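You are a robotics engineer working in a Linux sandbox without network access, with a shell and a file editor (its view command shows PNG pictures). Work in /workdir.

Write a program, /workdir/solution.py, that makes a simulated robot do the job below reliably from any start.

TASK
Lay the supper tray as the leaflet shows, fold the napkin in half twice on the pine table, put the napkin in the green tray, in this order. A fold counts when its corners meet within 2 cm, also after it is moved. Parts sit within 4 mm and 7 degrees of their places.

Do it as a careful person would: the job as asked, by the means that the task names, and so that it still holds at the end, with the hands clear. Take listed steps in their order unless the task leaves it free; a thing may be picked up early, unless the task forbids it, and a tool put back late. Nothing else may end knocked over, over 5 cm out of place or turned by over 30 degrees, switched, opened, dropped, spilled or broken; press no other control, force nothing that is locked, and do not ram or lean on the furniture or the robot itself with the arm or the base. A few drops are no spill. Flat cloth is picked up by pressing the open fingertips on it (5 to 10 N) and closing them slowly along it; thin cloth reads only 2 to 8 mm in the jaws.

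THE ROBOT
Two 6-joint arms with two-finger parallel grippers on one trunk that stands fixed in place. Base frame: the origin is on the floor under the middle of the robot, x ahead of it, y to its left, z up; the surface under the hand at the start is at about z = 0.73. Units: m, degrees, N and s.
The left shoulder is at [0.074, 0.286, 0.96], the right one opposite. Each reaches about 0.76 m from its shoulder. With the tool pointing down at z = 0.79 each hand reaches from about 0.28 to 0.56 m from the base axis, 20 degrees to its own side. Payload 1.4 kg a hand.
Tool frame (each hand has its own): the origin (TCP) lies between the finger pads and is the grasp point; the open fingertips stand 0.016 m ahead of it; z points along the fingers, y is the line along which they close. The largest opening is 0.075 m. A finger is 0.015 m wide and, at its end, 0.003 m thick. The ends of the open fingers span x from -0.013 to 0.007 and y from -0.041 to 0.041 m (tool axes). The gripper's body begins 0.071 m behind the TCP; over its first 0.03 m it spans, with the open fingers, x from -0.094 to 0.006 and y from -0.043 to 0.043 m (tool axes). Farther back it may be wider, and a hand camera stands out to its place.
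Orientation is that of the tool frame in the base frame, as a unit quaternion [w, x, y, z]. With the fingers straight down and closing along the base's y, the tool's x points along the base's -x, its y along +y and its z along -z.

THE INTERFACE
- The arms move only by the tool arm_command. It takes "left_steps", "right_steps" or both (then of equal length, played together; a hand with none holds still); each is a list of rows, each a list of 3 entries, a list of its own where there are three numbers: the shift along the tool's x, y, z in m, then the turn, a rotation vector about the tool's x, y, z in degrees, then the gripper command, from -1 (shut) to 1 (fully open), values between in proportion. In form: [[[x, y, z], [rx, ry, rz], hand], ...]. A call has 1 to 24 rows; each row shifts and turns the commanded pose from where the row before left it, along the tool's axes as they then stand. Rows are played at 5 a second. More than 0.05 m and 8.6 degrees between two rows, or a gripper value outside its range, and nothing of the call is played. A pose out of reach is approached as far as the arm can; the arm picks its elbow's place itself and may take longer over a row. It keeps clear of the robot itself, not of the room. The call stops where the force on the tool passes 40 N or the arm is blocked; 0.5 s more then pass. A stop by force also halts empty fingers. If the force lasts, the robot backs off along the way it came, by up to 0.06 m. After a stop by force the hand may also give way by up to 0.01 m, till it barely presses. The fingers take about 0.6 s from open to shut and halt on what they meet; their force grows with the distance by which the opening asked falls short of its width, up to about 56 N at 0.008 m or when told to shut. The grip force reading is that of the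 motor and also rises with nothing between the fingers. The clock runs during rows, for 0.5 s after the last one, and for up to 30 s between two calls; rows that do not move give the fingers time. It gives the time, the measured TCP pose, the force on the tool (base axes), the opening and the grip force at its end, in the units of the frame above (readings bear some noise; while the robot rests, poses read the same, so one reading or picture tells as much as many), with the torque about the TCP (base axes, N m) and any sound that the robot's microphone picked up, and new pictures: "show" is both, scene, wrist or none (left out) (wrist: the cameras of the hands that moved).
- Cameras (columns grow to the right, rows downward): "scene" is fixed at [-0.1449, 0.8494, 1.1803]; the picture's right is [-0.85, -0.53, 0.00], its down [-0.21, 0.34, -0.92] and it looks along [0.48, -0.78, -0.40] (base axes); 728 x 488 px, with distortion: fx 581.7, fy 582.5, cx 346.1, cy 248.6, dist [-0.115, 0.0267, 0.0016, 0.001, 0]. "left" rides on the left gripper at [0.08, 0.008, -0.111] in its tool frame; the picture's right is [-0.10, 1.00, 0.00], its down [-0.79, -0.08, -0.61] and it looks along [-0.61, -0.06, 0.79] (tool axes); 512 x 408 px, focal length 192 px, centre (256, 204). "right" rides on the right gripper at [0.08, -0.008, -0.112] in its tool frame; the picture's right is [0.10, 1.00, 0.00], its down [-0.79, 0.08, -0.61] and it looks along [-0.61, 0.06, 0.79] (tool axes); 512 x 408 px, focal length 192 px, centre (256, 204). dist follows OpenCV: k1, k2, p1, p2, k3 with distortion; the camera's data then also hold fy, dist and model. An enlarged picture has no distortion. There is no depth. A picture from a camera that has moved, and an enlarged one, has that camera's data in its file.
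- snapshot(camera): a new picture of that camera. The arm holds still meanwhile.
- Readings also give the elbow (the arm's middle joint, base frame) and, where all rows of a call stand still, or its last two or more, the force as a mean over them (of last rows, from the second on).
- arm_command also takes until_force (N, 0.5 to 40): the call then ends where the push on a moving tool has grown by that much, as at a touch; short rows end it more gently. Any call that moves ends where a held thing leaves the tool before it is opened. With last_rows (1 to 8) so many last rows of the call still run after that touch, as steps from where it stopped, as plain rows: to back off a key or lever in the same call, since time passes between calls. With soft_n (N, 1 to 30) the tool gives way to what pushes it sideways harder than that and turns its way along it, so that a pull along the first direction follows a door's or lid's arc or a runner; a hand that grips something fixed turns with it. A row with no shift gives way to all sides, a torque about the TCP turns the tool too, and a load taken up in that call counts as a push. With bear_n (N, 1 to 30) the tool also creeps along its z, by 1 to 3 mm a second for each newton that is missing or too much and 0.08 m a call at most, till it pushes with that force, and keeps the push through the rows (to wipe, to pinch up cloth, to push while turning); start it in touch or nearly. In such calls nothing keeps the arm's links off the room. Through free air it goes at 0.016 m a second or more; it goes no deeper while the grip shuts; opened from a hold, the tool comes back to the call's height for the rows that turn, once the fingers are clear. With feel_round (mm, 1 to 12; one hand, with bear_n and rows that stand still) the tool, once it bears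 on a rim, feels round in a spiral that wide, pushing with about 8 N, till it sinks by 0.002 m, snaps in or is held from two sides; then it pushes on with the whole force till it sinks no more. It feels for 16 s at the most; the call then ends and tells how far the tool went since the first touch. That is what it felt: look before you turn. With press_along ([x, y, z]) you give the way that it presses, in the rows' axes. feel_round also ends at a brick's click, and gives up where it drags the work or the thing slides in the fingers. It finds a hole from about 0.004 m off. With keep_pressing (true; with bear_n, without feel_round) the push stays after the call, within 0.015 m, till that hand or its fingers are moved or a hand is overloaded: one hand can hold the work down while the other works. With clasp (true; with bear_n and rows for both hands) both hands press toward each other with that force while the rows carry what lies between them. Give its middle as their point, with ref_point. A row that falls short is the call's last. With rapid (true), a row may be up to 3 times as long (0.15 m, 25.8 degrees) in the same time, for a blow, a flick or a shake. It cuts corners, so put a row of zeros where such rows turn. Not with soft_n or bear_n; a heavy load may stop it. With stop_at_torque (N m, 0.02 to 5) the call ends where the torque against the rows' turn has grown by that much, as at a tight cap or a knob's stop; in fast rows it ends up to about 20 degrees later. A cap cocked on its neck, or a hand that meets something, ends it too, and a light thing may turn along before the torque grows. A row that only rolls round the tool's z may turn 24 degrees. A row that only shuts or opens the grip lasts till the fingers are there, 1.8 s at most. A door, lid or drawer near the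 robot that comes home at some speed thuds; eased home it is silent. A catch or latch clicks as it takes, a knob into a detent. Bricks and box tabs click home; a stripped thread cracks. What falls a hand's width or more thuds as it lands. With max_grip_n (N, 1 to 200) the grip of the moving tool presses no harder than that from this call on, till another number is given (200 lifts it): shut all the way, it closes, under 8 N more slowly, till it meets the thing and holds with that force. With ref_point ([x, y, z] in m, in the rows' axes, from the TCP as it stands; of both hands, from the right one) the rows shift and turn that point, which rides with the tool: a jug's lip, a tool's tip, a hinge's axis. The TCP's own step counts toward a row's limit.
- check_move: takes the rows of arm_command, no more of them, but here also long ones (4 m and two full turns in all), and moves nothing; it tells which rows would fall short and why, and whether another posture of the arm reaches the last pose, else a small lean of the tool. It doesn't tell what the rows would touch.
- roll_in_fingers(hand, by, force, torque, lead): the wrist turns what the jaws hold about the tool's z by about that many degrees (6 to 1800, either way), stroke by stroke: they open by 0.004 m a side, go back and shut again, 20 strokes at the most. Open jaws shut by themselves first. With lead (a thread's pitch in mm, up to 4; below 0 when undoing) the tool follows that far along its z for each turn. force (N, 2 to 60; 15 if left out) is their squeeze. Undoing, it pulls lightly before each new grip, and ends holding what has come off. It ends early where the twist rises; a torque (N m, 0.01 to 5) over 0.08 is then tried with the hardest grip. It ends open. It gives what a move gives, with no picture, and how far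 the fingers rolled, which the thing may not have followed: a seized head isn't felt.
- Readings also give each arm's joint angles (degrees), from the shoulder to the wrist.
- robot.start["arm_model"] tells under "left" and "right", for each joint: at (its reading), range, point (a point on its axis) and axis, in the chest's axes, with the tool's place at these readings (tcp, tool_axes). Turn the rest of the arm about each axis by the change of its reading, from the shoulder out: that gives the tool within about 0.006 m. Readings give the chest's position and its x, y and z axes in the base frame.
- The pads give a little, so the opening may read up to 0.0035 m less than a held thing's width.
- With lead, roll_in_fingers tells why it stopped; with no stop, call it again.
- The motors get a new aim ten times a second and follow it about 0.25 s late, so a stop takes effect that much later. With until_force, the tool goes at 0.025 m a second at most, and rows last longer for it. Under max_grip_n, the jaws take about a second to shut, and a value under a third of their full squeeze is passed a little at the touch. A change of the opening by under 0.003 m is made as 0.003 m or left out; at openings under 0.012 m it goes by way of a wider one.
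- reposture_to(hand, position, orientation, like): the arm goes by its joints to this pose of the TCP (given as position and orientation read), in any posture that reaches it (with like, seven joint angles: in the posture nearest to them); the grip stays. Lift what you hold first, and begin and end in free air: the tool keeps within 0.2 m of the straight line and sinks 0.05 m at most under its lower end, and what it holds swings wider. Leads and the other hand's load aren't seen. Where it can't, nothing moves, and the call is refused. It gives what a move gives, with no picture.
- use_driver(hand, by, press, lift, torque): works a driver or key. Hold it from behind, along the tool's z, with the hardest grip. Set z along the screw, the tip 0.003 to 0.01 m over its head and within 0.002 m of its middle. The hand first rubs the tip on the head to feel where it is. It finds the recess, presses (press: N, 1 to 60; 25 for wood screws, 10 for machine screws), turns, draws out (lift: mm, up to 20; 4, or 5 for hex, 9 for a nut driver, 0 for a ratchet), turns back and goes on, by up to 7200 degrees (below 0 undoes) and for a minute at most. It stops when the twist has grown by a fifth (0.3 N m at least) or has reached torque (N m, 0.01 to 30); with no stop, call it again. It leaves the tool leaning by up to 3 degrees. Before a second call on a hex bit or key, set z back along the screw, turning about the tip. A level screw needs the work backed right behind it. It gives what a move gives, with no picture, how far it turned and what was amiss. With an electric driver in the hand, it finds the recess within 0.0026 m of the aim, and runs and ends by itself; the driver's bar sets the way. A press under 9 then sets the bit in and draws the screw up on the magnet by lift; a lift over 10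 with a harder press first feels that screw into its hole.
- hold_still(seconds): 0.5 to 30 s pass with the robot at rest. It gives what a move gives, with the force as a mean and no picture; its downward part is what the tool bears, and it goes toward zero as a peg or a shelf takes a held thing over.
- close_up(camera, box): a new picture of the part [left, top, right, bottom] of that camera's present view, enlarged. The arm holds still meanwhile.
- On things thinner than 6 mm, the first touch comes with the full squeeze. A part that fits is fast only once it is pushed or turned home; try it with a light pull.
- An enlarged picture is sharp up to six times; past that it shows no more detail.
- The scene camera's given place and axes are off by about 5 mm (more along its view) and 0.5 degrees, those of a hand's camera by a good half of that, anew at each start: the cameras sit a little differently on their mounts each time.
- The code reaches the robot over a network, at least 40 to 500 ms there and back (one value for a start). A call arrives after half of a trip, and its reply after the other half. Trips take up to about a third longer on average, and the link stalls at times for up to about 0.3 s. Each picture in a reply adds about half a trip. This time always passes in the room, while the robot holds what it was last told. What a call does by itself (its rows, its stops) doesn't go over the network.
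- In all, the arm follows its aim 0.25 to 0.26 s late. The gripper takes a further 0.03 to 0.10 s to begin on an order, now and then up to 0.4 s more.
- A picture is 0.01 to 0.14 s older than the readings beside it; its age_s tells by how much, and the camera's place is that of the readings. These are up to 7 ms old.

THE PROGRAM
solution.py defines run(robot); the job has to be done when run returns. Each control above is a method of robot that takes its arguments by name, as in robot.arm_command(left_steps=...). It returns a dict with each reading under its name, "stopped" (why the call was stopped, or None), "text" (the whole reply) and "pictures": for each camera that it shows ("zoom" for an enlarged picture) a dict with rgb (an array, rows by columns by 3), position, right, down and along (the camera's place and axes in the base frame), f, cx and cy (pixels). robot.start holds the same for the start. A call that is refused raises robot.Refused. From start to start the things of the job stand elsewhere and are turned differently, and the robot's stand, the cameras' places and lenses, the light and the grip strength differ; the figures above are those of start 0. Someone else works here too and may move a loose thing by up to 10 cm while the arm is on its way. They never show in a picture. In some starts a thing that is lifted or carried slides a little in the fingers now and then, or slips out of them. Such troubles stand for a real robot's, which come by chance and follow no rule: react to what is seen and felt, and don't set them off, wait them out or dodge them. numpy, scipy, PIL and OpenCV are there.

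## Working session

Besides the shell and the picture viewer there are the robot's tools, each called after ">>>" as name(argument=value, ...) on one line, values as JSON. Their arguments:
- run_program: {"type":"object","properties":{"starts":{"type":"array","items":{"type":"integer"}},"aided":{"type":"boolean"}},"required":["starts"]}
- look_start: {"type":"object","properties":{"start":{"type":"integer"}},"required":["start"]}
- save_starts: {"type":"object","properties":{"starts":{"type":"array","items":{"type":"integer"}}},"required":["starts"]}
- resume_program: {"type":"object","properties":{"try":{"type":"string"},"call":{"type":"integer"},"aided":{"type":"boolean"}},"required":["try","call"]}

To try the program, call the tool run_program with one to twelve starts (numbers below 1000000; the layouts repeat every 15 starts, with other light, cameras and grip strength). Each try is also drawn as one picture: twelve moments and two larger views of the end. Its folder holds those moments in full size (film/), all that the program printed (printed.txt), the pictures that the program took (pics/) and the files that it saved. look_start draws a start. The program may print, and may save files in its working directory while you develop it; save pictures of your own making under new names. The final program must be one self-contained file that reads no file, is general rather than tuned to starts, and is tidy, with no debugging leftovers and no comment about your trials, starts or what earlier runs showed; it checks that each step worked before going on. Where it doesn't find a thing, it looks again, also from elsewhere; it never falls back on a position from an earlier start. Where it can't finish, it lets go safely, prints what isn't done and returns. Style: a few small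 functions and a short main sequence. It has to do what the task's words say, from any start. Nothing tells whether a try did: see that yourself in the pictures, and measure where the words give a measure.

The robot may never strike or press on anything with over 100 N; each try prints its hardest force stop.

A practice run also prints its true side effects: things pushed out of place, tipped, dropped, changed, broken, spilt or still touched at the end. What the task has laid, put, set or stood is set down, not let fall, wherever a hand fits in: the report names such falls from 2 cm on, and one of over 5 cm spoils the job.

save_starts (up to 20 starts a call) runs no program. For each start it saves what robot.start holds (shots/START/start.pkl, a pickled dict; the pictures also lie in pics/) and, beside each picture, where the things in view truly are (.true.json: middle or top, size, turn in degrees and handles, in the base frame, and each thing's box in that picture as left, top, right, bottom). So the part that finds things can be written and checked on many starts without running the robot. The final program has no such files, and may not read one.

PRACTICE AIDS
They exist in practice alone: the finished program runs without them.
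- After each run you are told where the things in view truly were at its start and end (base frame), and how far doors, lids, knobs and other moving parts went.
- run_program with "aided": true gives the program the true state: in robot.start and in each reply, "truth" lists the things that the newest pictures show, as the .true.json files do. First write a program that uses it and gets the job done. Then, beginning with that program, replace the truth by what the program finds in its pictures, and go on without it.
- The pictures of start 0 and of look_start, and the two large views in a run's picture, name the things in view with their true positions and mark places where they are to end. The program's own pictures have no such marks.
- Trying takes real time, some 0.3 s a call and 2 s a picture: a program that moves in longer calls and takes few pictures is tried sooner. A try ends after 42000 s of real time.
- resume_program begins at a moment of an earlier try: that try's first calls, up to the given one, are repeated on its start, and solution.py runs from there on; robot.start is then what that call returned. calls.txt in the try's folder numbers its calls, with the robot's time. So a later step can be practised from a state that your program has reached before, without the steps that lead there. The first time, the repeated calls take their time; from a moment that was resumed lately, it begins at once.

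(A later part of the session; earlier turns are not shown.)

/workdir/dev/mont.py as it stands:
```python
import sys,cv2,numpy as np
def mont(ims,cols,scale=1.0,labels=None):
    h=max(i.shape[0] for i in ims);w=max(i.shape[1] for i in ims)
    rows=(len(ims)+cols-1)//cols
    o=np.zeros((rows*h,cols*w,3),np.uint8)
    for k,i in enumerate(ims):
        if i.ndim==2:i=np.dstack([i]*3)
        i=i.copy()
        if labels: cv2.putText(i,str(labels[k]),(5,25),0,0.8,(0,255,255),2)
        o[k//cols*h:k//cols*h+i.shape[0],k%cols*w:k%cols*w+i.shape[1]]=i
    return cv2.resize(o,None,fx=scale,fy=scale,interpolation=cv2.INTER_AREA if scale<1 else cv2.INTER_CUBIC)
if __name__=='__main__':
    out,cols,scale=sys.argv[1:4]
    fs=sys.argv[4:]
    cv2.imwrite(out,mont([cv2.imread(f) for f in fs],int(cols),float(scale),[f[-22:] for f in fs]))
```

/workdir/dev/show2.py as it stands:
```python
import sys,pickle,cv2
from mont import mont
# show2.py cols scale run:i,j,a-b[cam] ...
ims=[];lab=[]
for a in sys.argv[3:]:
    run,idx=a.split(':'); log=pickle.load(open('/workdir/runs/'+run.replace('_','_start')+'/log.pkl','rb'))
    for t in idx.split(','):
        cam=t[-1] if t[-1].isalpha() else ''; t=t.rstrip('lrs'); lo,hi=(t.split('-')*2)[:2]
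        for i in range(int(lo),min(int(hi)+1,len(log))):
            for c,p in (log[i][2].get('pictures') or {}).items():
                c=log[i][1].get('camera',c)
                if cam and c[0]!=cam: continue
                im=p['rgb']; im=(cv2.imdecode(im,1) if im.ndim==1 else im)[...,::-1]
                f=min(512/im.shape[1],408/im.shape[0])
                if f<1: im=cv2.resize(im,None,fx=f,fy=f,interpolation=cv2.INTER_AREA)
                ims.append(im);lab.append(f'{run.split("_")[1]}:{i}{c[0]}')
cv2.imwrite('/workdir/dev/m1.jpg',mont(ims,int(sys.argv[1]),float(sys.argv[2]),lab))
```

>>> run_program(starts=[30,35,37,38,45,50,52,53], aided=true)

```text
start 30: the program ran to its end; ended at 183 s after 111 calls; force stops 0; side effects: none; picture: runs/014_start30/film.png
truly, at the start (base frame, m): rice bowl middle [0.555, -0.229, 0.757], turned 175.0 degrees; relish dish middle [0.62, -0.396, 0.743], turned 120.0 degrees; tea cup middle [0.498, -0.352, 0.759], turned 41.0 degrees; long chopstick middle [0.271, 0.068, 0.747], turned 75.0 degrees; long chopstick middle [0.308, 0.058, 0.747], turned 75.0 degrees; napkin middle [0.53, 0.02, 0.73], its own corners [[0.693, -0.151, 0.731], [0.698, 0.172, 0.731], [0.376, 0.184, 0.731], [0.37, -0.138, 0.731]], 100% lying open; pine table top [0.598, -0.01, 0.73], turned 90.0 degrees; basket top [0.486, 0.309, 0.735], turned -77.0 degrees; chopstick stand middle [0.29, 0.063, 0.736], turned -105.0 degrees; supper tray middle [0.333, -0.285, 0.742], turned -90.0 degrees; green tray middle [0.486, 0.309, 0.745], turned -77.0 degrees
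truly, at the end (base frame, m): rice bowl middle [0.356, -0.206, 0.762], turned 172.0 degrees; relish dish middle [0.62, -0.396, 0.743], turned 120.0 degrees; tea cup middle [0.498, -0.352, 0.759], turned 41.0 degrees; long chopstick middle [0.271, 0.068, 0.747], turned 75.0 degrees; long chopstick middle [0.308, 0.058, 0.747], turned 75.0 degrees; napkin middle [0.541, 0.285, 0.758], its own corners [[0.611, 0.287, 0.76], [0.598, 0.21, 0.731], [0.587, 0.224, 0.733], [0.559, 0.304, 0.736]], 20% lying open; pine table top [0.598, -0.01, 0.73], turned 90.0 degrees; basket top [0.486, 0.309, 0.735], turned -77.0 degrees; green tray middle [0.486, 0.309, 0.745], turned -77.0 degrees; supper tray middle [0.333, -0.285, 0.742], turned -90.0 degrees; chopstick stand middle [0.29, 0.063, 0.736], turned -105.0 degrees

start 35: the program ran to its end; ended at 121 s after 86 calls; force stops 0; side effects: none; picture: runs/014_start35/film.png
truly, at the start (base frame, m): rice bowl middle [0.551, -0.182, 0.757], turned -3.0 degrees; relish dish middle [0.693, -0.255, 0.743], turned -23.0 degrees; tea cup middle [0.689, -0.398, 0.759], turned 164.0 degrees; long chopstick middle [0.317, 0.026, 0.747], turned 75.0 degrees; long chopstick middle [0.354, 0.016, 0.747], turned 75.0 degrees; napkin middle [0.565, 0.021, 0.73], its own corners [[0.734, -0.143, 0.731], [0.727, 0.179, 0.731], [0.404, 0.177, 0.731], [0.412, -0.144, 0.731]], 100% lying open; pine table top [0.648, -0.01, 0.73], turned 90.0 degrees; basket top [0.406, 0.296, 0.735], turned -75.0 degrees; chopstick stand middle [0.335, 0.021, 0.736], turned -105.0 degrees; supper tray middle [0.383, -0.285, 0.742], turned -90.0 degrees; green tray middle [0.406, 0.296, 0.745], turned -75.0 degrees
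truly, at the end (base frame, m): rice bowl middle [0.406, -0.206, 0.762], turned -1.0 degrees; relish dish middle [0.693, -0.255, 0.743], turned -23.0 degrees; tea cup middle [0.689, -0.398, 0.759], turned 164.0 degrees; long chopstick middle [0.317, 0.026, 0.747], turned 75.0 degrees; long chopstick middle [0.354, 0.016, 0.747], turned 75.0 degrees; napkin middle [0.58, 0.032, 0.738], its own corners [[0.571, -0.079, 0.731], [0.643, 0.107, 0.731], [0.632, 0.085, 0.736], [0.556, 0.052, 0.757]], 23% lying open; pine table top [0.648, -0.01, 0.73], turned 90.0 degrees; basket top [0.406, 0.296, 0.735], turned -75.0 degrees; supper tray middle [0.383, -0.285, 0.742], turned -90.0 degrees; green tray middle [0.406, 0.296, 0.745], turned -75.0 degrees; chopstick stand middle [0.335, 0.021, 0.736], turned -105.0 degrees

start 37: the program ran to its end; ended at 140 s after 93 calls; force stops 0; side effects: none; picture: runs/014_start37/film.png
truly, at the start (base frame, m): rice bowl middle [0.62, -0.2, 0.757], turned -170.0 degrees; relish dish middle [0.544, -0.357, 0.743], turned 109.0 degrees; tea cup middle [0.695, -0.385, 0.759], turned 22.0 degrees; long chopstick middle [0.29, 0.008, 0.747], turned 87.0 degrees; long chopstick middle [0.328, 0.005, 0.747], turned 87.0 degrees; napkin middle [0.507, 0.036, 0.731], its own corners [[0.673, -0.132, 0.731], [0.672, 0.191, 0.731], [0.351, 0.195, 0.735], [0.35, -0.124, 0.731]], 100% lying open; pine table top [0.648, -0.01, 0.73], turned 90.0 degrees; basket top [0.482, 0.301, 0.735], turned -89.0 degrees; chopstick stand middle [0.309, 0.006, 0.736], turned -93.0 degrees; supper tray middle [0.383, -0.285, 0.742], turned -90.0 degrees; green tray middle [0.482, 0.301, 0.745], turned -89.0 degrees
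truly, at the end (base frame, m): rice bowl middle [0.405, -0.207, 0.762], turned -168.0 degrees; relish dish middle [0.544, -0.357, 0.743], turned 109.0 degrees; tea cup middle [0.695, -0.385, 0.759], turned 22.0 degrees; long chopstick middle [0.29, 0.008, 0.747], turned 87.0 degrees; long chopstick middle [0.328, 0.005, 0.747], turned 87.0 degrees; napkin middle [0.562, 0.074, 0.738], its own corners [[0.552, 0.057, 0.736], [0.601, 0.15, 0.731], [0.582, 0.151, 0.739], [0.527, 0.152, 0.735]], 25% lying open; pine table top [0.648, -0.01, 0.73], turned 90.0 degrees; basket top [0.482, 0.301, 0.735], turned -89.0 degrees; chopstick stand middle [0.309, 0.006, 0.736], turned -93.0 degrees; supper tray middle [0.383, -0.285, 0.742], turned -90.0 degrees; green tray middle [0.482, 0.301, 0.745], turned -89.0 degrees; supper tray leaflet middle [0.9, -0.092, 0.863], turned -88.0 degrees

start 38: the program ran to its end; ended at 129 s after 90 calls; force stops 0; side effects: none; picture: runs/014_start38/film.png
truly, at the start (base frame, m): rice bowl middle [0.533, -0.195, 0.757], turned -135.0 degrees; relish dish middle [0.445, -0.322, 0.743], turned 145.0 degrees; tea cup middle [0.55, -0.338, 0.759], turned -26.0 degrees; long chopstick middle [0.235, 0.055, 0.747], turned 88.0 degrees; long chopstick middle [0.273, 0.053, 0.747], turned 88.0 degrees; napkin middle [0.487, 0.024, 0.731], its own corners [[0.653, -0.145, 0.731], [0.654, 0.178, 0.731], [0.331, 0.186, 0.731], [0.33, -0.137, 0.731]], 100% lying open; pine table top [0.548, -0.01, 0.73], turned 90.0 degrees; basket top [0.354, 0.319, 0.735], turned -100.0 degrees; chopstick stand middle [0.254, 0.054, 0.736], turned -92.0 degrees; supper tray middle [0.283, -0.285, 0.742], turned -90.0 degrees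; green tray middle [0.354, 0.319, 0.745], turned -100.0 degrees
truly, at the end (base frame, m): rice bowl middle [0.305, -0.208, 0.762], turned -132.0 degrees; relish dish middle [0.445, -0.322, 0.743], turned 145.0 degrees; tea cup middle [0.55, -0.338, 0.759], turned -26.0 degrees; long chopstick middle [0.235, 0.055, 0.747], turned 88.0 degrees; long chopstick middle [0.273, 0.053, 0.747], turned 88.0 degrees; napkin middle [0.481, 0.058, 0.735], its own corners [[0.537, -0.039, 0.749], [0.536, 0.15, 0.731], [0.551, 0.14, 0.735], [0.517, 0.077, 0.735]], 29% lying open; pine table top [0.548, -0.01, 0.73], turned 90.0 degrees; chopstick stand middle [0.254, 0.054, 0.736], turned -92.0 degrees; supper tray middle [0.283, -0.285, 0.742], turned -90.0 degrees; green tray middle [0.354, 0.319, 0.745], turned -100.0 degrees; supper tray leaflet middle [0.761, -0.09, 0.863], turned -81.0 degrees

start 45: the program ran to its end; ended at 235 s after 160 calls; force stops 0; side effects: none; picture: runs/014_start45/film.png
truly, at the start (base frame, m): rice bowl middle [0.555, -0.229, 0.757], turned 175.0 degrees; relish dish middle [0.62, -0.396, 0.743], turned 120.0 degrees; tea cup middle [0.498, -0.352, 0.759], turned 41.0 degrees; long chopstick middle [0.271, 0.068, 0.747], turned 75.0 degrees; long chopstick middle [0.308, 0.058, 0.747], turned 75.0 degrees; napkin middle [0.53, 0.02, 0.73], its own corners [[0.693, -0.151, 0.731], [0.698, 0.172, 0.731], [0.376, 0.184, 0.731], [0.37, -0.138, 0.731]], 100% lying open; pine table top [0.598, -0.01, 0.73], turned 90.0 degrees; basket top [0.486, 0.309, 0.735], turned -77.0 degrees; chopstick stand middle [0.29, 0.063, 0.736], turned -105.0 degrees; supper tray middle [0.333, -0.285, 0.742], turned -90.0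 degrees; green tray middle [0.486, 0.309, 0.745], turned -77.0 degrees
truly, at the end (base frame, m): rice bowl middle [0.356, -0.206, 0.762], turned 176.0 degrees; relish dish middle [0.62, -0.396, 0.743], turned 120.0 degrees; tea cup middle [0.498, -0.352, 0.759], turned 41.0 degrees; long chopstick middle [0.271, 0.068, 0.747], turned 75.0 degrees; long chopstick middle [0.308, 0.058, 0.747], turned 75.0 degrees; napkin middle [0.513, 0.314, 0.749], its own corners [[0.584, 0.263, 0.736], [0.587, 0.321, 0.75], [0.59, 0.307, 0.757], [0.597, 0.285, 0.762]], 21% lying open; pine table top [0.598, -0.01, 0.73], turned 90.0 degrees; basket top [0.486, 0.309, 0.735], turned -77.0 degrees; green tray middle [0.486, 0.309, 0.745], turned -77.0 degrees; supper tray middle [0.333, -0.285, 0.742], turned -90.0 degrees; chopstick stand middle [0.29, 0.063, 0.736], turned -105.0 degrees

start 50: the program ran to its end; ended at 138 s after 77 calls; force stops 0; side effects: su napkin is still touched; picture: runs/014_start50/film.png
truly, at the start (base frame, m): rice bowl middle [0.551, -0.182, 0.757], turned -3.0 degrees; relish dish middle [0.693, -0.255, 0.743], turned -23.0 degrees; tea cup middle [0.689, -0.398, 0.759], turned 164.0 degrees; long chopstick middle [0.317, 0.026, 0.747], turned 75.0 degrees; long chopstick middle [0.354, 0.016, 0.747], turned 75.0 degrees; napkin middle [0.565, 0.021, 0.73], its own corners [[0.734, -0.143, 0.731], [0.727, 0.179, 0.731], [0.404, 0.177, 0.731], [0.412, -0.144, 0.731]], 100% lying open; pine table top [0.648, -0.01, 0.73], turned 90.0 degrees; basket top [0.406, 0.296, 0.735], turned -75.0 degrees; chopstick stand middle [0.335, 0.021, 0.736], turned -105.0 degrees; green tray middle [0.406, 0.296, 0.745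], turned -75.0 degrees; supper tray middle [0.383, -0.285, 0.742], turned -90.0 degrees
truly, at the end (base frame, m): rice bowl middle [0.407, -0.206, 0.762], turned -1.0 degrees; relish dish middle [0.693, -0.255, 0.743], turned -23.0 degrees; tea cup middle [0.689, -0.398, 0.759], turned 164.0 degrees; long chopstick middle [0.317, 0.026, 0.747], turned 75.0 degrees; long chopstick middle [0.354, 0.016, 0.747], turned 75.0 degrees; napkin middle [0.564, -0.005, 0.765], its own corners [[0.604, -0.078, 0.847], [0.632, 0.114, 0.731], [0.651, 0.109, 0.741], [0.606, -0.067, 0.875]], 33% lying open; pine table top [0.648, -0.01, 0.73], turned 90.0 degrees; basket top [0.406, 0.296, 0.735], turned -75.0 degrees; green tray middle [0.406, 0.296, 0.745], turned -75.0 degrees; chopstick stand middle [0.335, 0.021, 0.736], turned -105.0 degrees; supper tray middle [0.383, -0.285, 0.742], turned -90.0 degrees; supper tray leaflet middle [0.897, -0.178, 0.863], turned -81.0 degrees

start 52: the program ran to its end; ended at 140 s after 93 calls; force stops 0; side effects: none; picture: runs/014_start52/film.png
truly, at the start (base frame, m): rice bowl middle [0.62, -0.2, 0.757], turned -170.0 degrees; relish dish middle [0.544, -0.357, 0.743], turned 109.0 degrees; tea cup middle [0.695, -0.385, 0.759], turned 22.0 degrees; long chopstick middle [0.29, 0.008, 0.747], turned 87.0 degrees; long chopstick middle [0.328, 0.005, 0.747], turned 87.0 degrees; napkin middle [0.507, 0.036, 0.731], its own corners [[0.673, -0.132, 0.731], [0.672, 0.191, 0.731], [0.351, 0.195, 0.735], [0.35, -0.124, 0.731]], 100% lying open; pine table top [0.648, -0.01, 0.73], turned 90.0 degrees; basket top [0.482, 0.301, 0.735], turned -89.0 degrees; chopstick stand middle [0.309, 0.006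, 0.736], turned -93.0 degrees; supper tray middle [0.383, -0.285, 0.742], turned -90.0 degrees; green tray middle [0.482, 0.301, 0.745], turned -89.0 degrees
truly, at the end (base frame, m): rice bowl middle [0.405, -0.206, 0.762], turned -167.0 degrees; relish dish middle [0.544, -0.357, 0.743], turned 109.0 degrees; tea cup middle [0.695, -0.385, 0.759], turned 22.0 degrees; long chopstick middle [0.29, 0.008, 0.747], turned 87.0 degrees; long chopstick middle [0.328, 0.005, 0.747], turned 87.0 degrees; napkin middle [0.553, 0.077, 0.738], its own corners [[0.525, 0.053, 0.737], [0.593, 0.135, 0.731], [0.603, 0.131, 0.753], [0.559, 0.17, 0.733]], 22% lying open; pine table top [0.648, -0.01, 0.73], turned 90.0 degrees; basket top [0.482, 0.301, 0.735], turned -89.0 degrees; chopstick stand middle [0.309, 0.006, 0.736], turned -93.0 degrees; supper tray middle [0.383, -0.285, 0.742], turned -90.0 degrees; green tray middle [0.482, 0.301, 0.745], turned -89.0 degrees; supper tray leaflet middle [0.9, -0.092, 0.863], turned -88.0 degrees

start 53: the program ran to its end; ended at 154 s after 100 calls; force stops 0; side effects: none; picture: runs/014_start53/film.png
truly, at the start (base frame, m): rice bowl middle [0.533, -0.195, 0.757], turned -135.0 degrees; relish dish middle [0.445, -0.322, 0.743], turned 145.0 degrees; tea cup middle [0.55, -0.338, 0.759], turned -26.0 degrees; long chopstick middle [0.235, 0.055, 0.747], turned 88.0 degrees; long chopstick middle [0.273, 0.053, 0.747], turned 88.0 degrees; napkin middle [0.487, 0.024, 0.731], its own corners [[0.653, -0.145, 0.731], [0.654, 0.178, 0.731], [0.331, 0.186, 0.731], [0.33, -0.137, 0.731]], 100% lying open; pine table top [0.548, -0.01, 0.73], turned 90.0 degrees; basket top [0.354, 0.319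, 0.735], turned -100.0 degrees; chopstick stand middle [0.254, 0.054, 0.736], turned -92.0 degrees; supper tray middle [0.283, -0.285, 0.742], turned -90.0 degrees; green tray middle [0.354, 0.319, 0.745], turned -100.0 degrees
truly, at the end (base frame, m): rice bowl middle [0.306, -0.207, 0.762], turned -132.0 degrees; relish dish middle [0.445, -0.322, 0.743], turned 145.0 degrees; tea cup middle [0.55, -0.338, 0.759], turned -26.0 degrees; long chopstick middle [0.235, 0.055, 0.747], turned 88.0 degrees; long chopstick middle [0.273, 0.053, 0.747], turned 88.0 degrees; napkin middle [0.379, 0.312, 0.747], its own corners [[0.417, 0.222, 0.746], [0.445, 0.27, 0.736], [0.441, 0.235, 0.752], [0.44, 0.231, 0.756]], 24% lying open; pine table top [0.548, -0.01, 0.73], turned 90.0 degrees; basket top [0.354, 0.319, 0.735], turned -100.0 degrees; green tray middle [0.354, 0.319, 0.745], turned -100.0 degrees; supper tray middle [0.283, -0.285, 0.742], turned -90.0 degrees; chopstick stand middle [0.254, 0.054, 0.736], turned -92.0 degrees
```

```bash
cd /workdir; for d in runs/014_*; do echo == $d; grep -E "LAY|HELD|napkin (down|open|swept|FOLD|half|carry|mid|TRAY)|Failed:|^lean|^tilt" $d/out.txt | sed -E 's/\[\[.*\]\]//; s/  napkin //; s/ [0-9.]+ [0-9.]+ d / /; s/, [0-9]+, [0-9]+\]$/]/' | tr '\n' '|'; echo; done;  python3 dev/show2.py 5 0.75 014_53:55-100
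```

```text
== runs/014_start30
LAY 0.036 0.04 25 0 0.035|HELD [1.8, 1.8]|lean [20, 15]|down  [45, 58, 323, 293]|open  [46, 55, 323, 311]|swept  [16, 15, 322, 314]|FOLD1  [16, 14, 322, 314]|tilt 5|HELD [1.4]|half  [154, 15, 323, 215]|lean [55]|down  [166, 15, 217, 61]|open  [165, 15, 217, 60]|swept  [186, 16, 217, 51]|FOLD2  [186, 16, 217, 51]|tilt 10|HELD [1.0]|carry  [105, 16, 127, 49]|mid  [78, 27, 85, 98]|down  [59, 17, 82, 85]|TRAY  [60, 18, 83, 85]|
== runs/014_start35
LAY 0.036 0.036 25 1 0.03|HELD [1.9, 1.9]|lean [29, 25]|down  [52, 69, 320, 308]|open  [55, 74, 320, 308]|swept  [41, 14, 320, 311]|FOLD1  [41, 26, 320, 310]|tilt 10|HELD [1.7]|half  [114, 24, 280, 195]|lean [54]|down  [123, 25, 218, 103]|open  [118, 25, 219, 105]|swept  [132, 25, 198, 79]|FOLD2  [134, 25, 199, 85]|<run_path>.Failed: no tilt|
== runs/014_start37
LAY 0.04 0.045 15 0 0.045|HELD [1.9, 1.9]|lean [15, 25]|down  [88, 61, 301, 308]|open  [90, 55, 301, 316]|swept  [70, 14, 296, 311]|FOLD1  [88, 18, 297, 315]|tilt 20|HELD [3.0]|half  [73, 19, 226, 223]|lean [42]|down  [41, 20, 118, 88]|open  [66, 20, 113, 81]|swept  [100, 20, 105, 55]|FOLD2  [98, 21, 105, 55]|tilt 5|HELD [0.0]|<run_path>.Failed: empty|
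== runs/014_start38
LAY 0.04 0.04 25 0 0.03|HELD [1.8, 1.9]|lean [5, 10]|down  [58, 52, 322, 313]|open  [51, 59, 322, 311]|swept  [30, 13, 323, 314]|FOLD1  [19, 11, 323, 316]|tilt 5|HELD [1.8]|half  [163, 19, 284, 227]|lean [45]|down  [108, 18, 204, 95]|open  [109, 19, 202, 87]|swept  [125, 18, 190, 72]|FOLD2  [120, 18, 191, 72]|tilt 0|HELD [0.0]|<run_path>.Failed: empty|
== runs/014_start45
LAY 0.044 0.045 25 1 0.04|HELD [1.9, 1.9]|lean [15, 15]|down  [56, 51, 324, 313]|open  [55, 52, 324, 317]|swept  [20, 23, 321, 309]|FOLD1  [20, 23, 321, 309]|tilt 5|HELD [4.4]|half  [47, 22, 216, 212]|lean [50]|down  [45, 21, 79, 72]|open  [14, 17, 19, 41]|swept  [13, 17, 18, 40]|FOLD2  [14, 17, 18, 41]|tilt 25|HELD [2.3]|carry  [33, 28, 44, 13]|mid  [31, 12, 63, 31]|down  [36, 16, 60, 24]|TRAY  [36, 16, 60, 24]|
== runs/014_start50
LAY 0.04 0.04 15 0 0.025|HELD [1.9, 1.9]|lean [34, 25]|down  [55, 39, 323, 307]|open  [51, 36, 323, 314]|swept  [14, 19, 323, 313]|FOLD1  [14, 22, 323, 312]|tilt 10|HELD [2.0]|half  [30, 22, 226, 226]|<run_path>.Failed: no lean|
== runs/014_start52
LAY 0.036 0.04 25 1 0.025|HELD [2.1, 2.1]|lean [20, 15]|down  [57, 48, 318, 307]|open  [65, 47, 317, 314]|swept  [63, 16, 317, 311]|FOLD1  [65, 26, 318, 314]|tilt 5|HELD [4.5]|half  [101, 30, 219, 212]|lean [60]|down  [59, 26, 129, 71]|open  [65, 25, 131, 74]|swept  [118, 24, 104, 62]|FOLD2  [122, 24, 107, 62]|tilt 20|HELD [0.0]|<run_path>.Failed: empty|
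== runs/014_start53
LAY 0.036 0.036 15 1 0.035|HELD [1.8, 2.0]|lean [5, 0]|down  [46, 37, 322, 309]|open  [47, 48, 322, 308]|swept  [22, 18, 322, 311]|FOLD1  [16, 18, 322, 312]|tilt 0|HELD [2.1]|half  [10, 20, 229, 228]|lean [45]|down  [19, 23, 76, 98]|open  [18, 23, 69, 88]|swept  [9, 22, 41, 50]|FOLD2  [45, 21, 30, 27]|tilt 10|HELD [2.3]|carry  [35, 15, 43, 9]|mid  [39, 36, 56, 7]|down  [26, 38, 55, 6]|TRAY  [27, 39, 56, 6]|
```

View /workdir/dev/m1.jpg

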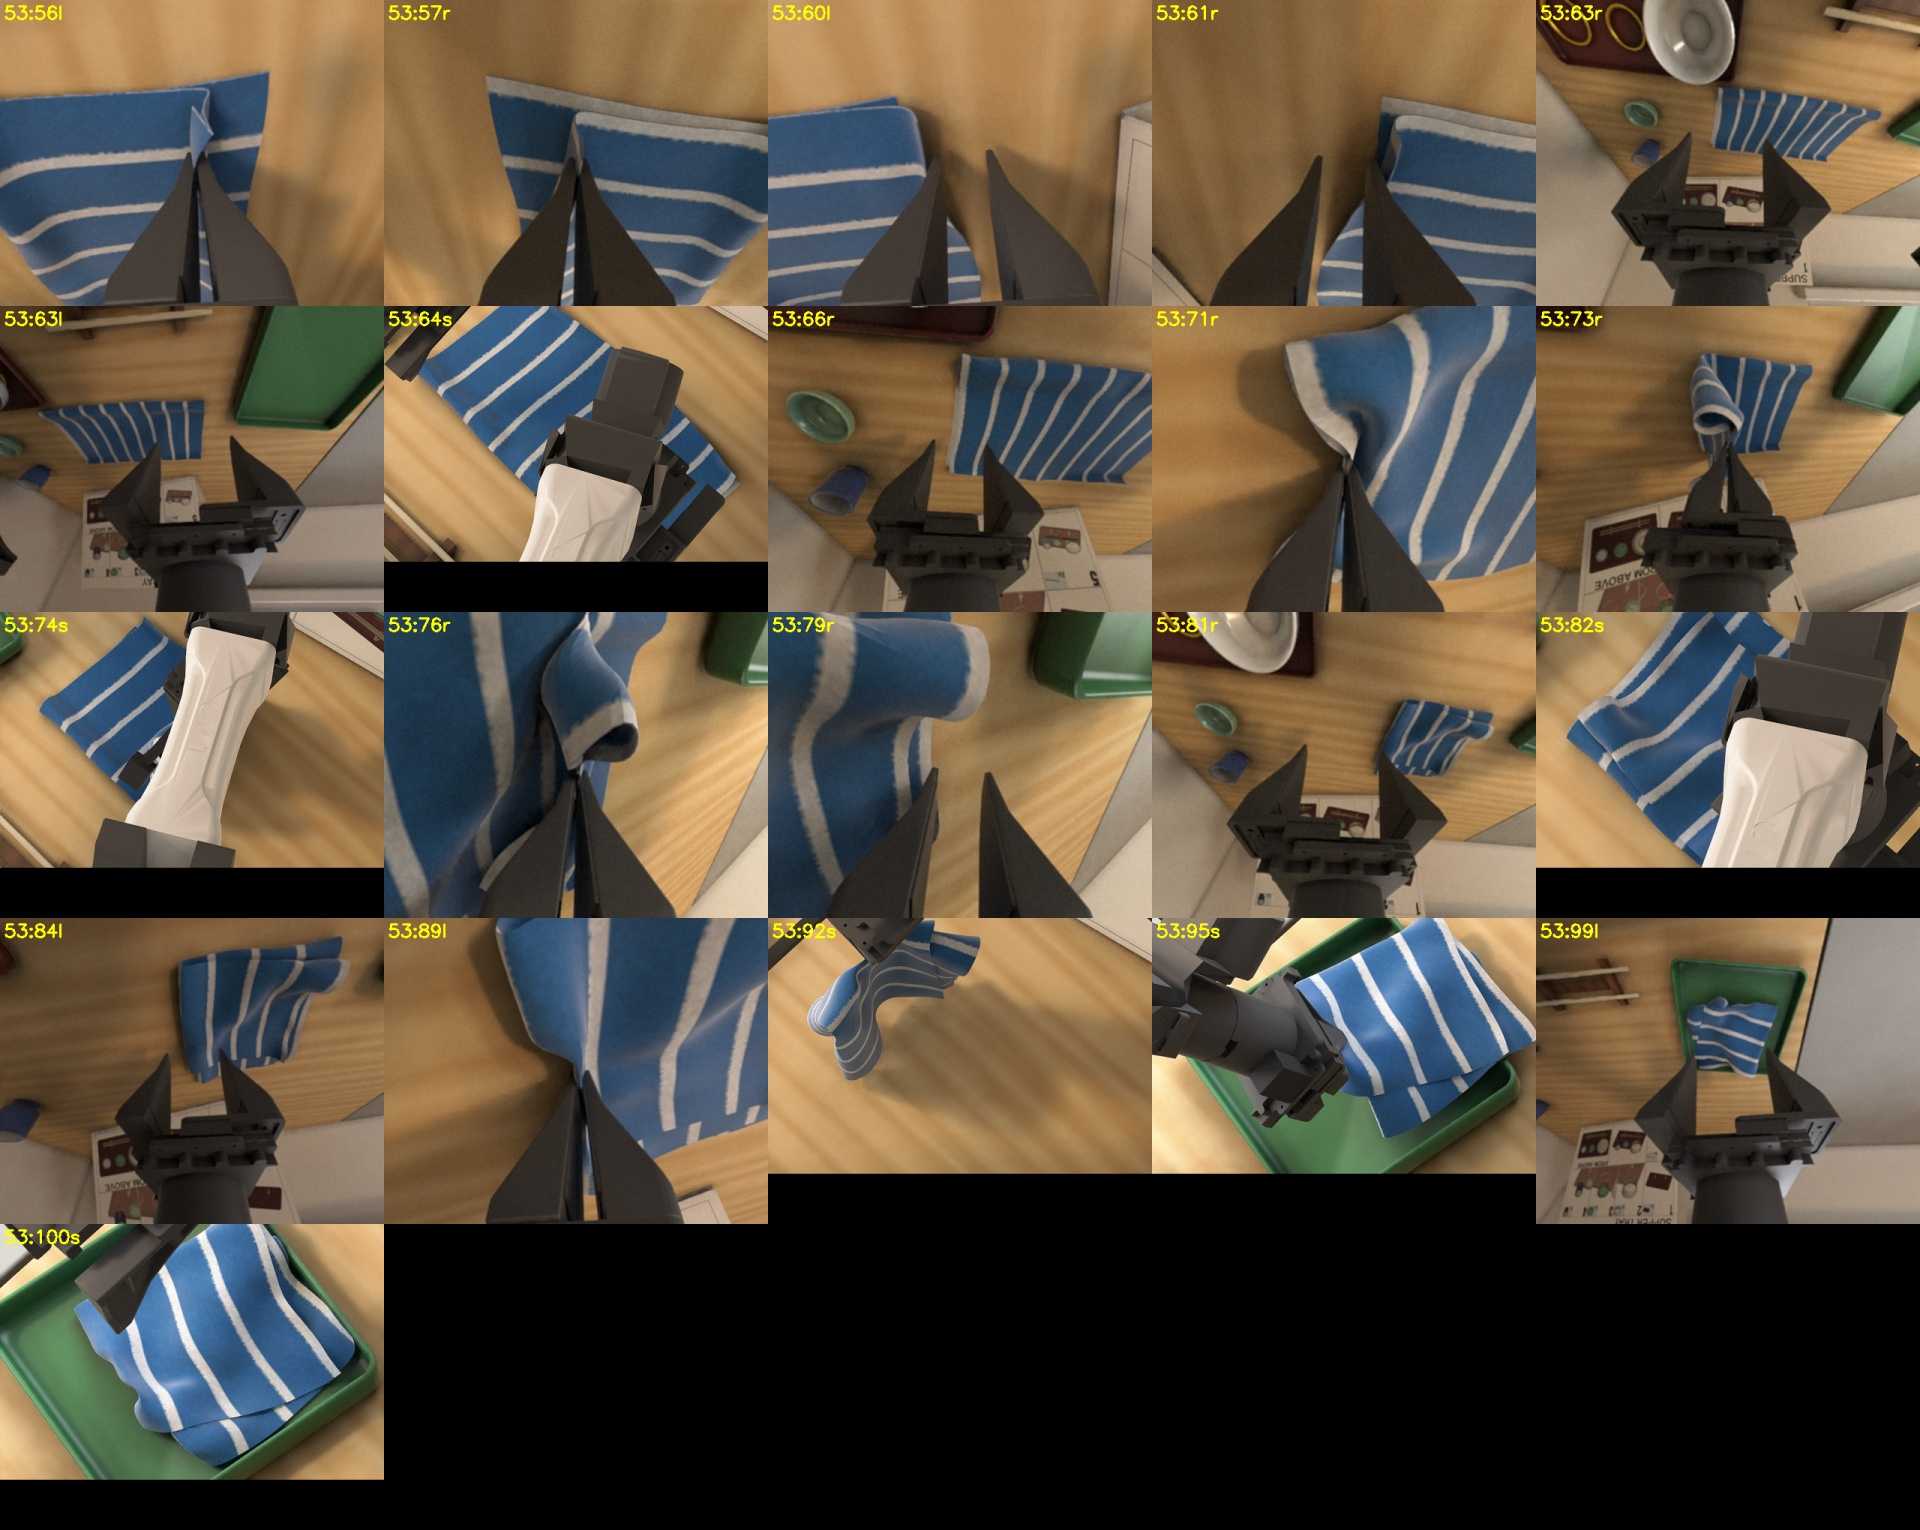

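```bash
cd /workdir && for s in 30 45 38 50; do echo $s; grep -E "close_up.*(left|right|scene)|napkin (turn|down|swept|FOLD1)" runs/014_start$s/out.txt | sed -n '/napkin turn/,/FOLD1/p' | cut -c1-130 | sed -E "s/close_up \{'camera': '(.).*/\1/" | tr '\n' ' '; echo; done
```

```text
30
  napkin turn [[0.579, -0.194, 0.731], [0.578, 0.129, 0.731], [0.429, 0.114, 0.886], [0.421, -0.18, 0.866]] 0.886 0.52 d [208, 216 #67 l #68 r   napkin down [[0.579, -0.194, 0.731], [0.578, 0.129, 0.731], [0.535, 0.108, 0.763], [0.537, -0.184, 0.743]] 0.763 0.48 d [45, 58, #71 l #72 r   napkin swept [[0.579, -0.194, 0.731], [0.578, 0.128, 0.731], [0.592, 0.124, 0.731], [0.577, -0.189, 0.746]] 0.746 0.55 d [16, 15 #75 s   napkin FOLD1 [[0.579, -0.194, 0.731], [0.578, 0.128, 0.731], [0.59, 0.125, 0.738], [0.577, -0.189, 0.746]] 0.746 0.55 d [16, 14, 
45
  napkin turn [[0.591, -0.19, 0.731], [0.573, 0.133, 0.731], [0.419, 0.132, 0.854], [0.416, -0.182, 0.856]] 0.871 0.54 d [215, 197 #116 l #117 r   napkin down [[0.591, -0.19, 0.731], [0.573, 0.133, 0.731], [0.523, 0.128, 0.742], [0.536, -0.185, 0.74]] 0.758 0.5 d [56, 51, 32 #120 l #121 r   napkin swept [[0.591, -0.19, 0.731], [0.577, 0.131, 0.731], [0.568, 0.121, 0.75], [0.573, -0.188, 0.74]] 0.75 0.52 d [20, 23, 32 #124 s   napkin FOLD1 [[0.591, -0.19, 0.731], [0.577, 0.131, 0.731], [0.568, 0.121, 0.75], [0.573, -0.188, 0.74]] 0.75 0.52 d [20, 23, 32 
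38
  napkin turn [[0.545, -0.182, 0.731], [0.547, 0.14, 0.731], [0.388, 0.149, 0.861], [0.39, -0.166, 0.863]] 0.876 0.54 d [204, 206, #56 l #57 r   napkin down [[0.545, -0.182, 0.731], [0.547, 0.14, 0.731], [0.498, 0.14, 0.748], [0.49, -0.173, 0.746]] 0.761 0.49 d [58, 52, 32 #60 l #61 r   napkin swept [[0.581, -0.178, 0.731], [0.54, 0.142, 0.731], [0.541, 0.139, 0.744], [0.553, -0.175, 0.741]] 0.75 0.5 d [30, 13, 3 #64 s   napkin FOLD1 [[0.581, -0.178, 0.731], [0.54, 0.142, 0.731], [0.544, 0.14, 0.741], [0.571, -0.175, 0.747]] 0.749 0.52 d [19, 11,  
50
  napkin turn [[0.632, -0.207, 0.731], [0.632, 0.116, 0.731], [0.474, 0.117, 0.866], [0.466, -0.197, 0.862]] 0.878 0.54 d [212, 20 #59 l #60 r   napkin down [[0.632, -0.207, 0.731], [0.632, 0.116, 0.731], [0.597, 0.113, 0.749], [0.58, -0.194, 0.745]] 0.763 0.47 d [55, 39,  #63 l #64 r   napkin swept [[0.632, -0.207, 0.731], [0.632, 0.116, 0.731], [0.643, 0.11, 0.745], [0.633, -0.203, 0.744]] 0.747 0.53 d [14, 19, #67 s   napkin FOLD1 [[0.632, -0.207, 0.731], [0.632, 0.116, 0.731], [0.65, 0.109, 0.742], [0.633, -0.203, 0.744]] 0.746 0.54 d [14, 22, 
```

```bash
cd /workdir && python3 dev/show2.py 4 0.95 014_30:67,71,72,75 014_45:116,120,121,124 014_50:59,63,64,67
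```

```text
(no output)
```

View /workdir/dev/m1.jpg

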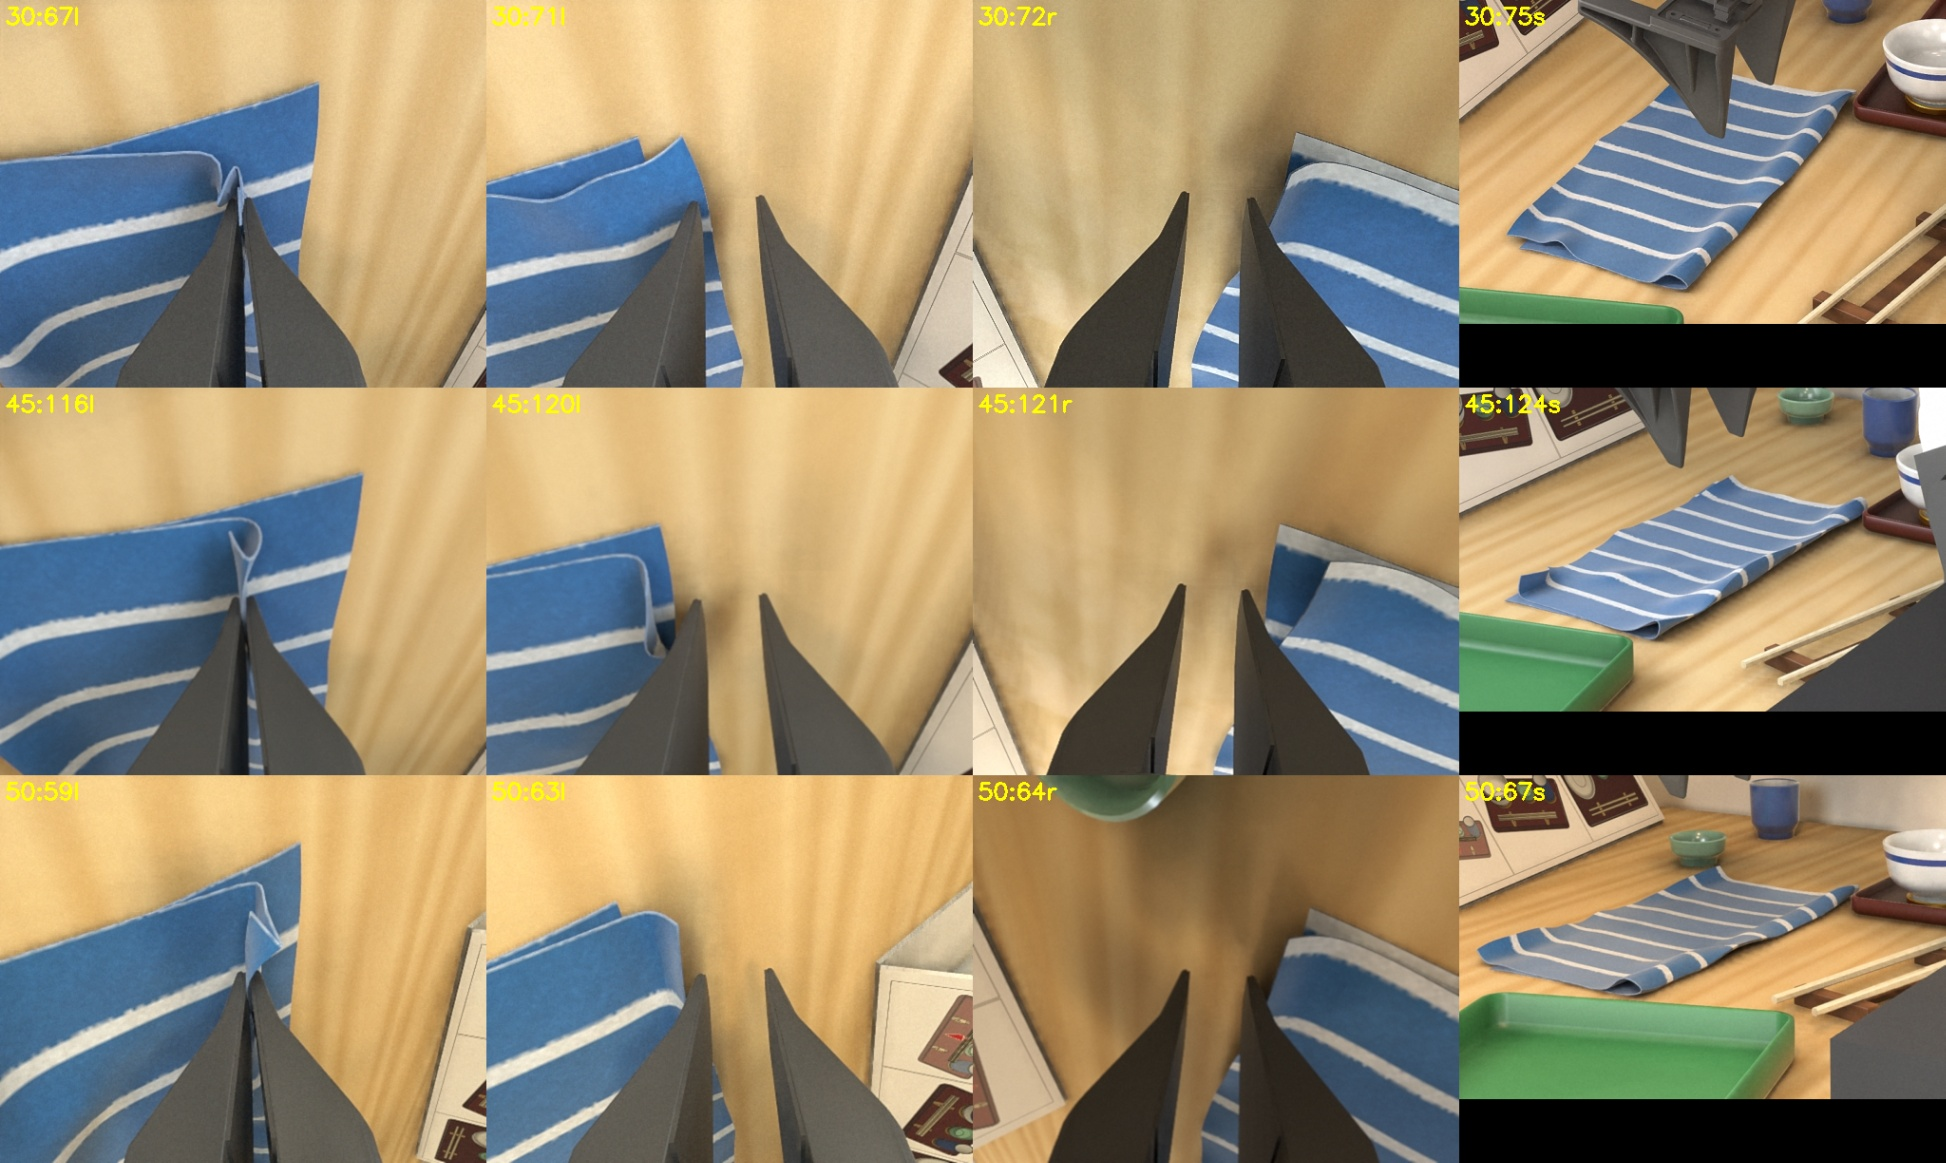

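```bash
cd /workdir
for d in runs/007_*; do echo == $d; grep -E "LAY|HELD|napkin|Failed:|^touch|pinch" $d/out.txt | cut -c1-190 | head -9; done; sed -n 1,60p dev/e5.py | cut -c1-220
```

```text
== runs/007_start30
  napkin  [[0.693, -0.151, 0.731], [0.698, 0.172, 0.731], [0.376, 0.184, 0.731], [0.37, -0.138, 0.731]] 0.733 1.0 d [323, 322, 323, 322, 461, 451]
LAY 0 0.05 0.05 0.05
touch [ 1.9 -1.3  2.1] [-0.1 -0.9 -0.1]
touch [1.6 1.9 3.9] [ 0.  -0.3 -0.4]
  napkin hang [[0.536, -0.148, 0.735], [0.552, 0.163, 0.732], [0.515, 0.189, 0.749], [0.53, -0.131, 0.733]] 0.887 0.13 d [18, 48, 311, 321, 338, 295]
  napkin down [[0.571, -0.148, 0.731], [0.574, 0.176, 0.731], [0.552, 0.19, 0.732], [0.566, -0.131, 0.731]] 0.755 0.49 d [18, 26, 324, 321, 339, 307]
  napkin laid [[0.571, -0.148, 0.731], [0.574, 0.176, 0.731], [0.552, 0.19, 0.732], [0.567, -0.131, 0.731]] 0.758 0.52 d [17, 26, 324, 321, 339, 307]
touch [ 2.9 -0.7  4.7] [-0.1 -0.3 -0.1]
  napkin hang [[0.524, -0.041, 0.731], [0.55, 0.057, 0.731], [0.527, 0.068, 0.731], [0.501, -0.03, 0.731]] 0.899 0.13 d [25, 25, 101, 101, 109, 100]
== runs/007_start31
  napkin  [[0.575, -0.134, 0.731], [0.593, 0.187, 0.731], [0.283, 0.211, 0.759], [0.253, -0.107, 0.731]] 0.769 1.0 d [323, 312, 322, 321, 453, 449]
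LAY 1 0.05 0.06 0.05
touch [0.9 0.3 1.5] [-0.   0.   0.4]
touch [-0.2  0.5  2.5] [ 0.1 -0.1  0.2]
  napkin hang [[0.501, -0.126, 0.731], [0.501, 0.197, 0.731], [0.313, 0.181, 0.752], [0.341, -0.13, 0.731]] 0.843 0.56 d [160, 190, 323, 313, 361, 364]
  napkin down [[0.466, -0.121, 0.731], [0.481, 0.197, 0.744], [0.46, 0.187, 0.731], [0.458, -0.107, 0.731]] 0.792 0.4 d [16, 27, 319, 294, 308, 305]
  napkin laid [[0.465, -0.123, 0.731], [0.484, 0.196, 0.742], [0.46, 0.187, 0.731], [0.459, -0.107, 0.731]] 0.776 0.45 d [17, 28, 320, 294, 310, 304]
touch [ 1.8 -0.2  1.1] [-0.1 -0.1  0.3]
== runs/007_start32
  napkin  [[0.628, -0.159, 0.731], [0.611, 0.164, 0.732], [0.297, 0.149, 0.75], [0.314, -0.163, 0.755]] 0.764 0.98 d [315, 315, 323, 313, 453, 442]
LAY 2 0.05 0.07 0.07
touch [ 1.8  2.  14.3] [-0.3  0.  -0.1]
touch [ 3.8 -2.5 22.5] [ 0.1 -0.2 -0. ]
  napkin hang [[0.438, -0.151, 0.74], [0.499, 0.139, 0.731], [0.409, 0.09, 0.74], [0.438, -0.137, 0.745]] 0.889 0.16 d [15, 103, 296, 229, 243, 283]
  napkin down [[0.531, -0.162, 0.731], [0.507, 0.144, 0.731], [0.495, 0.09, 0.731], [0.532, -0.142, 0.731]] 0.828 0.34 d [20, 55, 307, 235, 255, 287]
  napkin laid [[0.536, -0.165, 0.731], [0.508, 0.137, 0.731], [0.491, 0.096, 0.731], [0.536, -0.142, 0.731]] 0.77 0.43 d [23, 44, 303, 242, 265, 280]
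touch [ 2.4 -2.   7.8] [-0.3  0.  -0.1]
  napkin hang [[0.503, -0.07, 0.731], [0.494, 0.101, 0.731], [0.472, 0.069, 0.731], [0.51, -0.05, 0.731]] 0.882 0.18 d [21, 39, 171, 125, 142, 152]
== runs/007_start37
  napkin  [[0.673, -0.132, 0.731], [0.672, 0.191, 0.731], [0.351, 0.195, 0.735], [0.35, -0.124, 0.731]] 0.742 1.0 d [323, 321, 323, 319, 459, 450]
LAY 7 0.04 0.07 0.06
touch [ 1.5 -0.9  0. ] [-0.  -0.3  0.2]
touch [3.  1.4 5.5] [ 0.1 -0.6 -0. ]
== runs/007_start38
  napkin  [[0.653, -0.145, 0.731], [0.654, 0.178, 0.731], [0.331, 0.186, 0.731], [0.33, -0.137, 0.731]] 0.735 1.0 d [323, 323, 323, 323, 462, 452]
LAY 8 0.05 0.06 0.04
touch [ 2.1 -0.3 -3.4] [ 0.4 -0.2 -0.1]
touch [0.6 0.8 2.7] [ 0.1 -0.6 -0.1]
  napkin hang [[0.499, -0.145, 0.74], [0.524, 0.177, 0.738], [0.494, 0.183, 0.732], [0.497, -0.135, 0.741]] 0.894 0.13 d [10, 31, 323, 318, 328, 313]
  napkin down [[0.531, -0.149, 0.731], [0.545, 0.171, 0.732], [0.543, 0.175, 0.731], [0.493, -0.138, 0.731]] 0.755 0.49 d [40, 5, 320, 317, 324, 313]
  napkin laid [[0.531, -0.149, 0.731], [0.545, 0.171, 0.732], [0.543, 0.175, 0.731], [0.493, -0.138, 0.731]] 0.748 0.51 d [40, 5, 320, 317, 324, 313]
touch [-0.3 -1.8 -4.5] [ 0.1 -0.1  0.2]
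== runs/007_start41
  napkin  [[0.608, -0.129, 0.731], [0.627, 0.193, 0.731], [0.305, 0.218, 0.731], [0.286, -0.104, 0.731]] 0.733 1.0 d [323, 323, 323, 323, 461, 452]
LAY 11 0.04 0.04 0.05
touch [-1.  -0.6  1.4] [-0.  -0.2  0. ]
touch [-0.3  0.4  3.3] [0.1 0.2 0. ]
def tip_pose(point,R): return pose(point-TIP*R[:,2],R)
def pinch(goals,op,F=9,n=12):
    arms=list(goals)
    x=move({a:[shifted(g,UP*.06)] for a,g in goals.items()},opening=op,show='wrist')
    for a in arms:
        v=View(a,x['pictures'][a.hand])
        for nm in TRAYS: fit(v,nm,.008)
    move({a:[shifted(g,UP*.014)] for a,g in goals.items()},step=.015); settle({a:shifted(g,UP*.014) for a,g in goals.items()},.0015)
    grip(arms,op,7,bear_n=F)
    for a in arms: d=difference(goals[a],a.tool()); print('touch',(d[:3]*1e3).round(1),np.degrees(d[3:]).round(1))
    for _ in range(3):
        x=play({a:[(a.aim@pose((0.0002*(i%2==0),0,0)),o) for i,o in enumerate(np.linspace(a.opening,0,n+1)[1:])]+[(a.aim,0)] for a in arms},bear_n=F)
        if not x['stopped']: break
    move({a:[shifted(g,UP*.045)] for a,g in goals.items()},step=.012)
def main(r):
    est=Estimate(); arms=[Arm(r,h,est) for h in HANDS]; r.arms=arms; left,right=arms
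    survey(arms)
    off=est.get('tray')[:3]-r.T['supper tray']['centre']; off[2]=0; print('off',off)
    def nap(tag=''):
        t=r.T['napkin']; C=A(t['own_corners']); print('  napkin',tag,t['own_corners'],t['top_z'],t['lies_open'],'d',[round(np.linalg.norm(C[i]-C[j])*1e3) for i,j in((0,3),(1,2),(0,1),(2,3),(0,2),(1,3))]); return C+off
    def tips(aa):
        for a in aa: r.close_up(camera=a.hand,box=[156,100,356,260])
    def lay(goals,ends,d,L,op,z0=0,lean=30,spin=0):
        """goals: pinch poses; ends: final fingertip points"""
        Rl=turn(np.cross(UP,d)*np.radians(lean))@turn(UP*np.radians(spin)); aa=list(goals)
        move({a:[shifted(g,UP*(L*.5)),tip_pose(apply(g,[0,0,TIP])+UP*(L+.02+z0*4),turn(UP*np.radians(-spin))@Rl@g[:3,:3])] for a,g in goals.items()},step=.015)
        c=np.mean([a.tool()[:3,3] for a in aa],0); scene_zoom(c-UP*.08,.22); nap('hang')
        P=lambda a,s,z:tip_pose(ends[a]-d*s+UP*(z+z0),Rl@goals[a][:3,:3])
        move({a:[P(a,L+.04,L+.015+z0*4)] for a in aa},step=.015)
        move({a:[P(a,L-.01,L-.012),P(a,L/2-.005,L/2)] for a in aa},step=.012); scene_zoom(c-UP*.1,.22)
        move({a:[P(a,0,.012)] for a in aa},step=.012); tips(aa[:1]); nap('down')
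        grip(aa,.03); move({a:[P(a,-.015,.06)] for a in aa},step=.015)
        e=np.mean([ends[a] for a in aa],0)-d*.06
        move({a:[pose([min(e[0],.42)-.02,e[1] if len(aa)==1 else a.tool()[1,3],.93],pointing(0))] for a in aa},opening=WIDE,show='wrist'); scene_zoom(e,.2)
        return nap('laid')
    C=nap(); ce=C.mean(0)
    lays={(53,2):0,(42,4):1,(46,0):2,(51,4):7,(49,2):8,(45,5):11,(45,3):13,(46,-4):12}
    key=min(lays,key=lambda k:np.hypot(*(A(k)/100-A(r.T['napkin']['centre'])[:2]))); n=lays[key]
    op1,op2,op3,ins={0:(.05,.05,.05,.025),7:(.04,.07,.06,.03),8:(.05,.06,.04,.025),11:(.04,.04,.05,.025),1:(.05,.06,.05,.07),2:(.05,.07,.07,.07)}[n]
    print('LAY',n,op1,op2,op3)
    flat=lambda p:A([p[0],p[1],TABLE])
    ml,mr=flat((C[1]+C[2])/2),flat((C[0]+C[3])/2); u=unit(ml-mr)
    G={}
    for a,p,f in((left,ml-u*ins,-u),(right,mr+u*.025,u)):
        for tilt in (0,10,20,30):
            G[a]=tip_pose(p,pointing(yaw_of(f),tilt))
            if a.room(shifted(G[a],UP*.07))>5: break
        print('tilt',tilt)
    pinch(G,op1); tips(arms)
    if min(a.opening for a in arms)<.0008: return
    d=np.cross(UP,u); L=.161-op1/2
    C=lay(G,{a:apply(G[a],[0,0,TIP])+d*(L-.03) for a in arms},d,L,op1)
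    move({right:[lookout(.3,-.3,.93,0,0)]})
    el,er=flat((C[1]+C[2])/2),flat((C[0]+C[3])/2); u=unit(el-er); d=np.cross(UP,u)
    p=(el+er)/2+d*.088
    for tilt in (0,10,20,30,40):
        G={left:tip_pose(p,pointing(yaw_of(-d),tilt))}
        if left.room(shifted(G[left],UP*.07))>15: break
    print('tilt',tilt)
    pinch(G,op2); tips([left])
```

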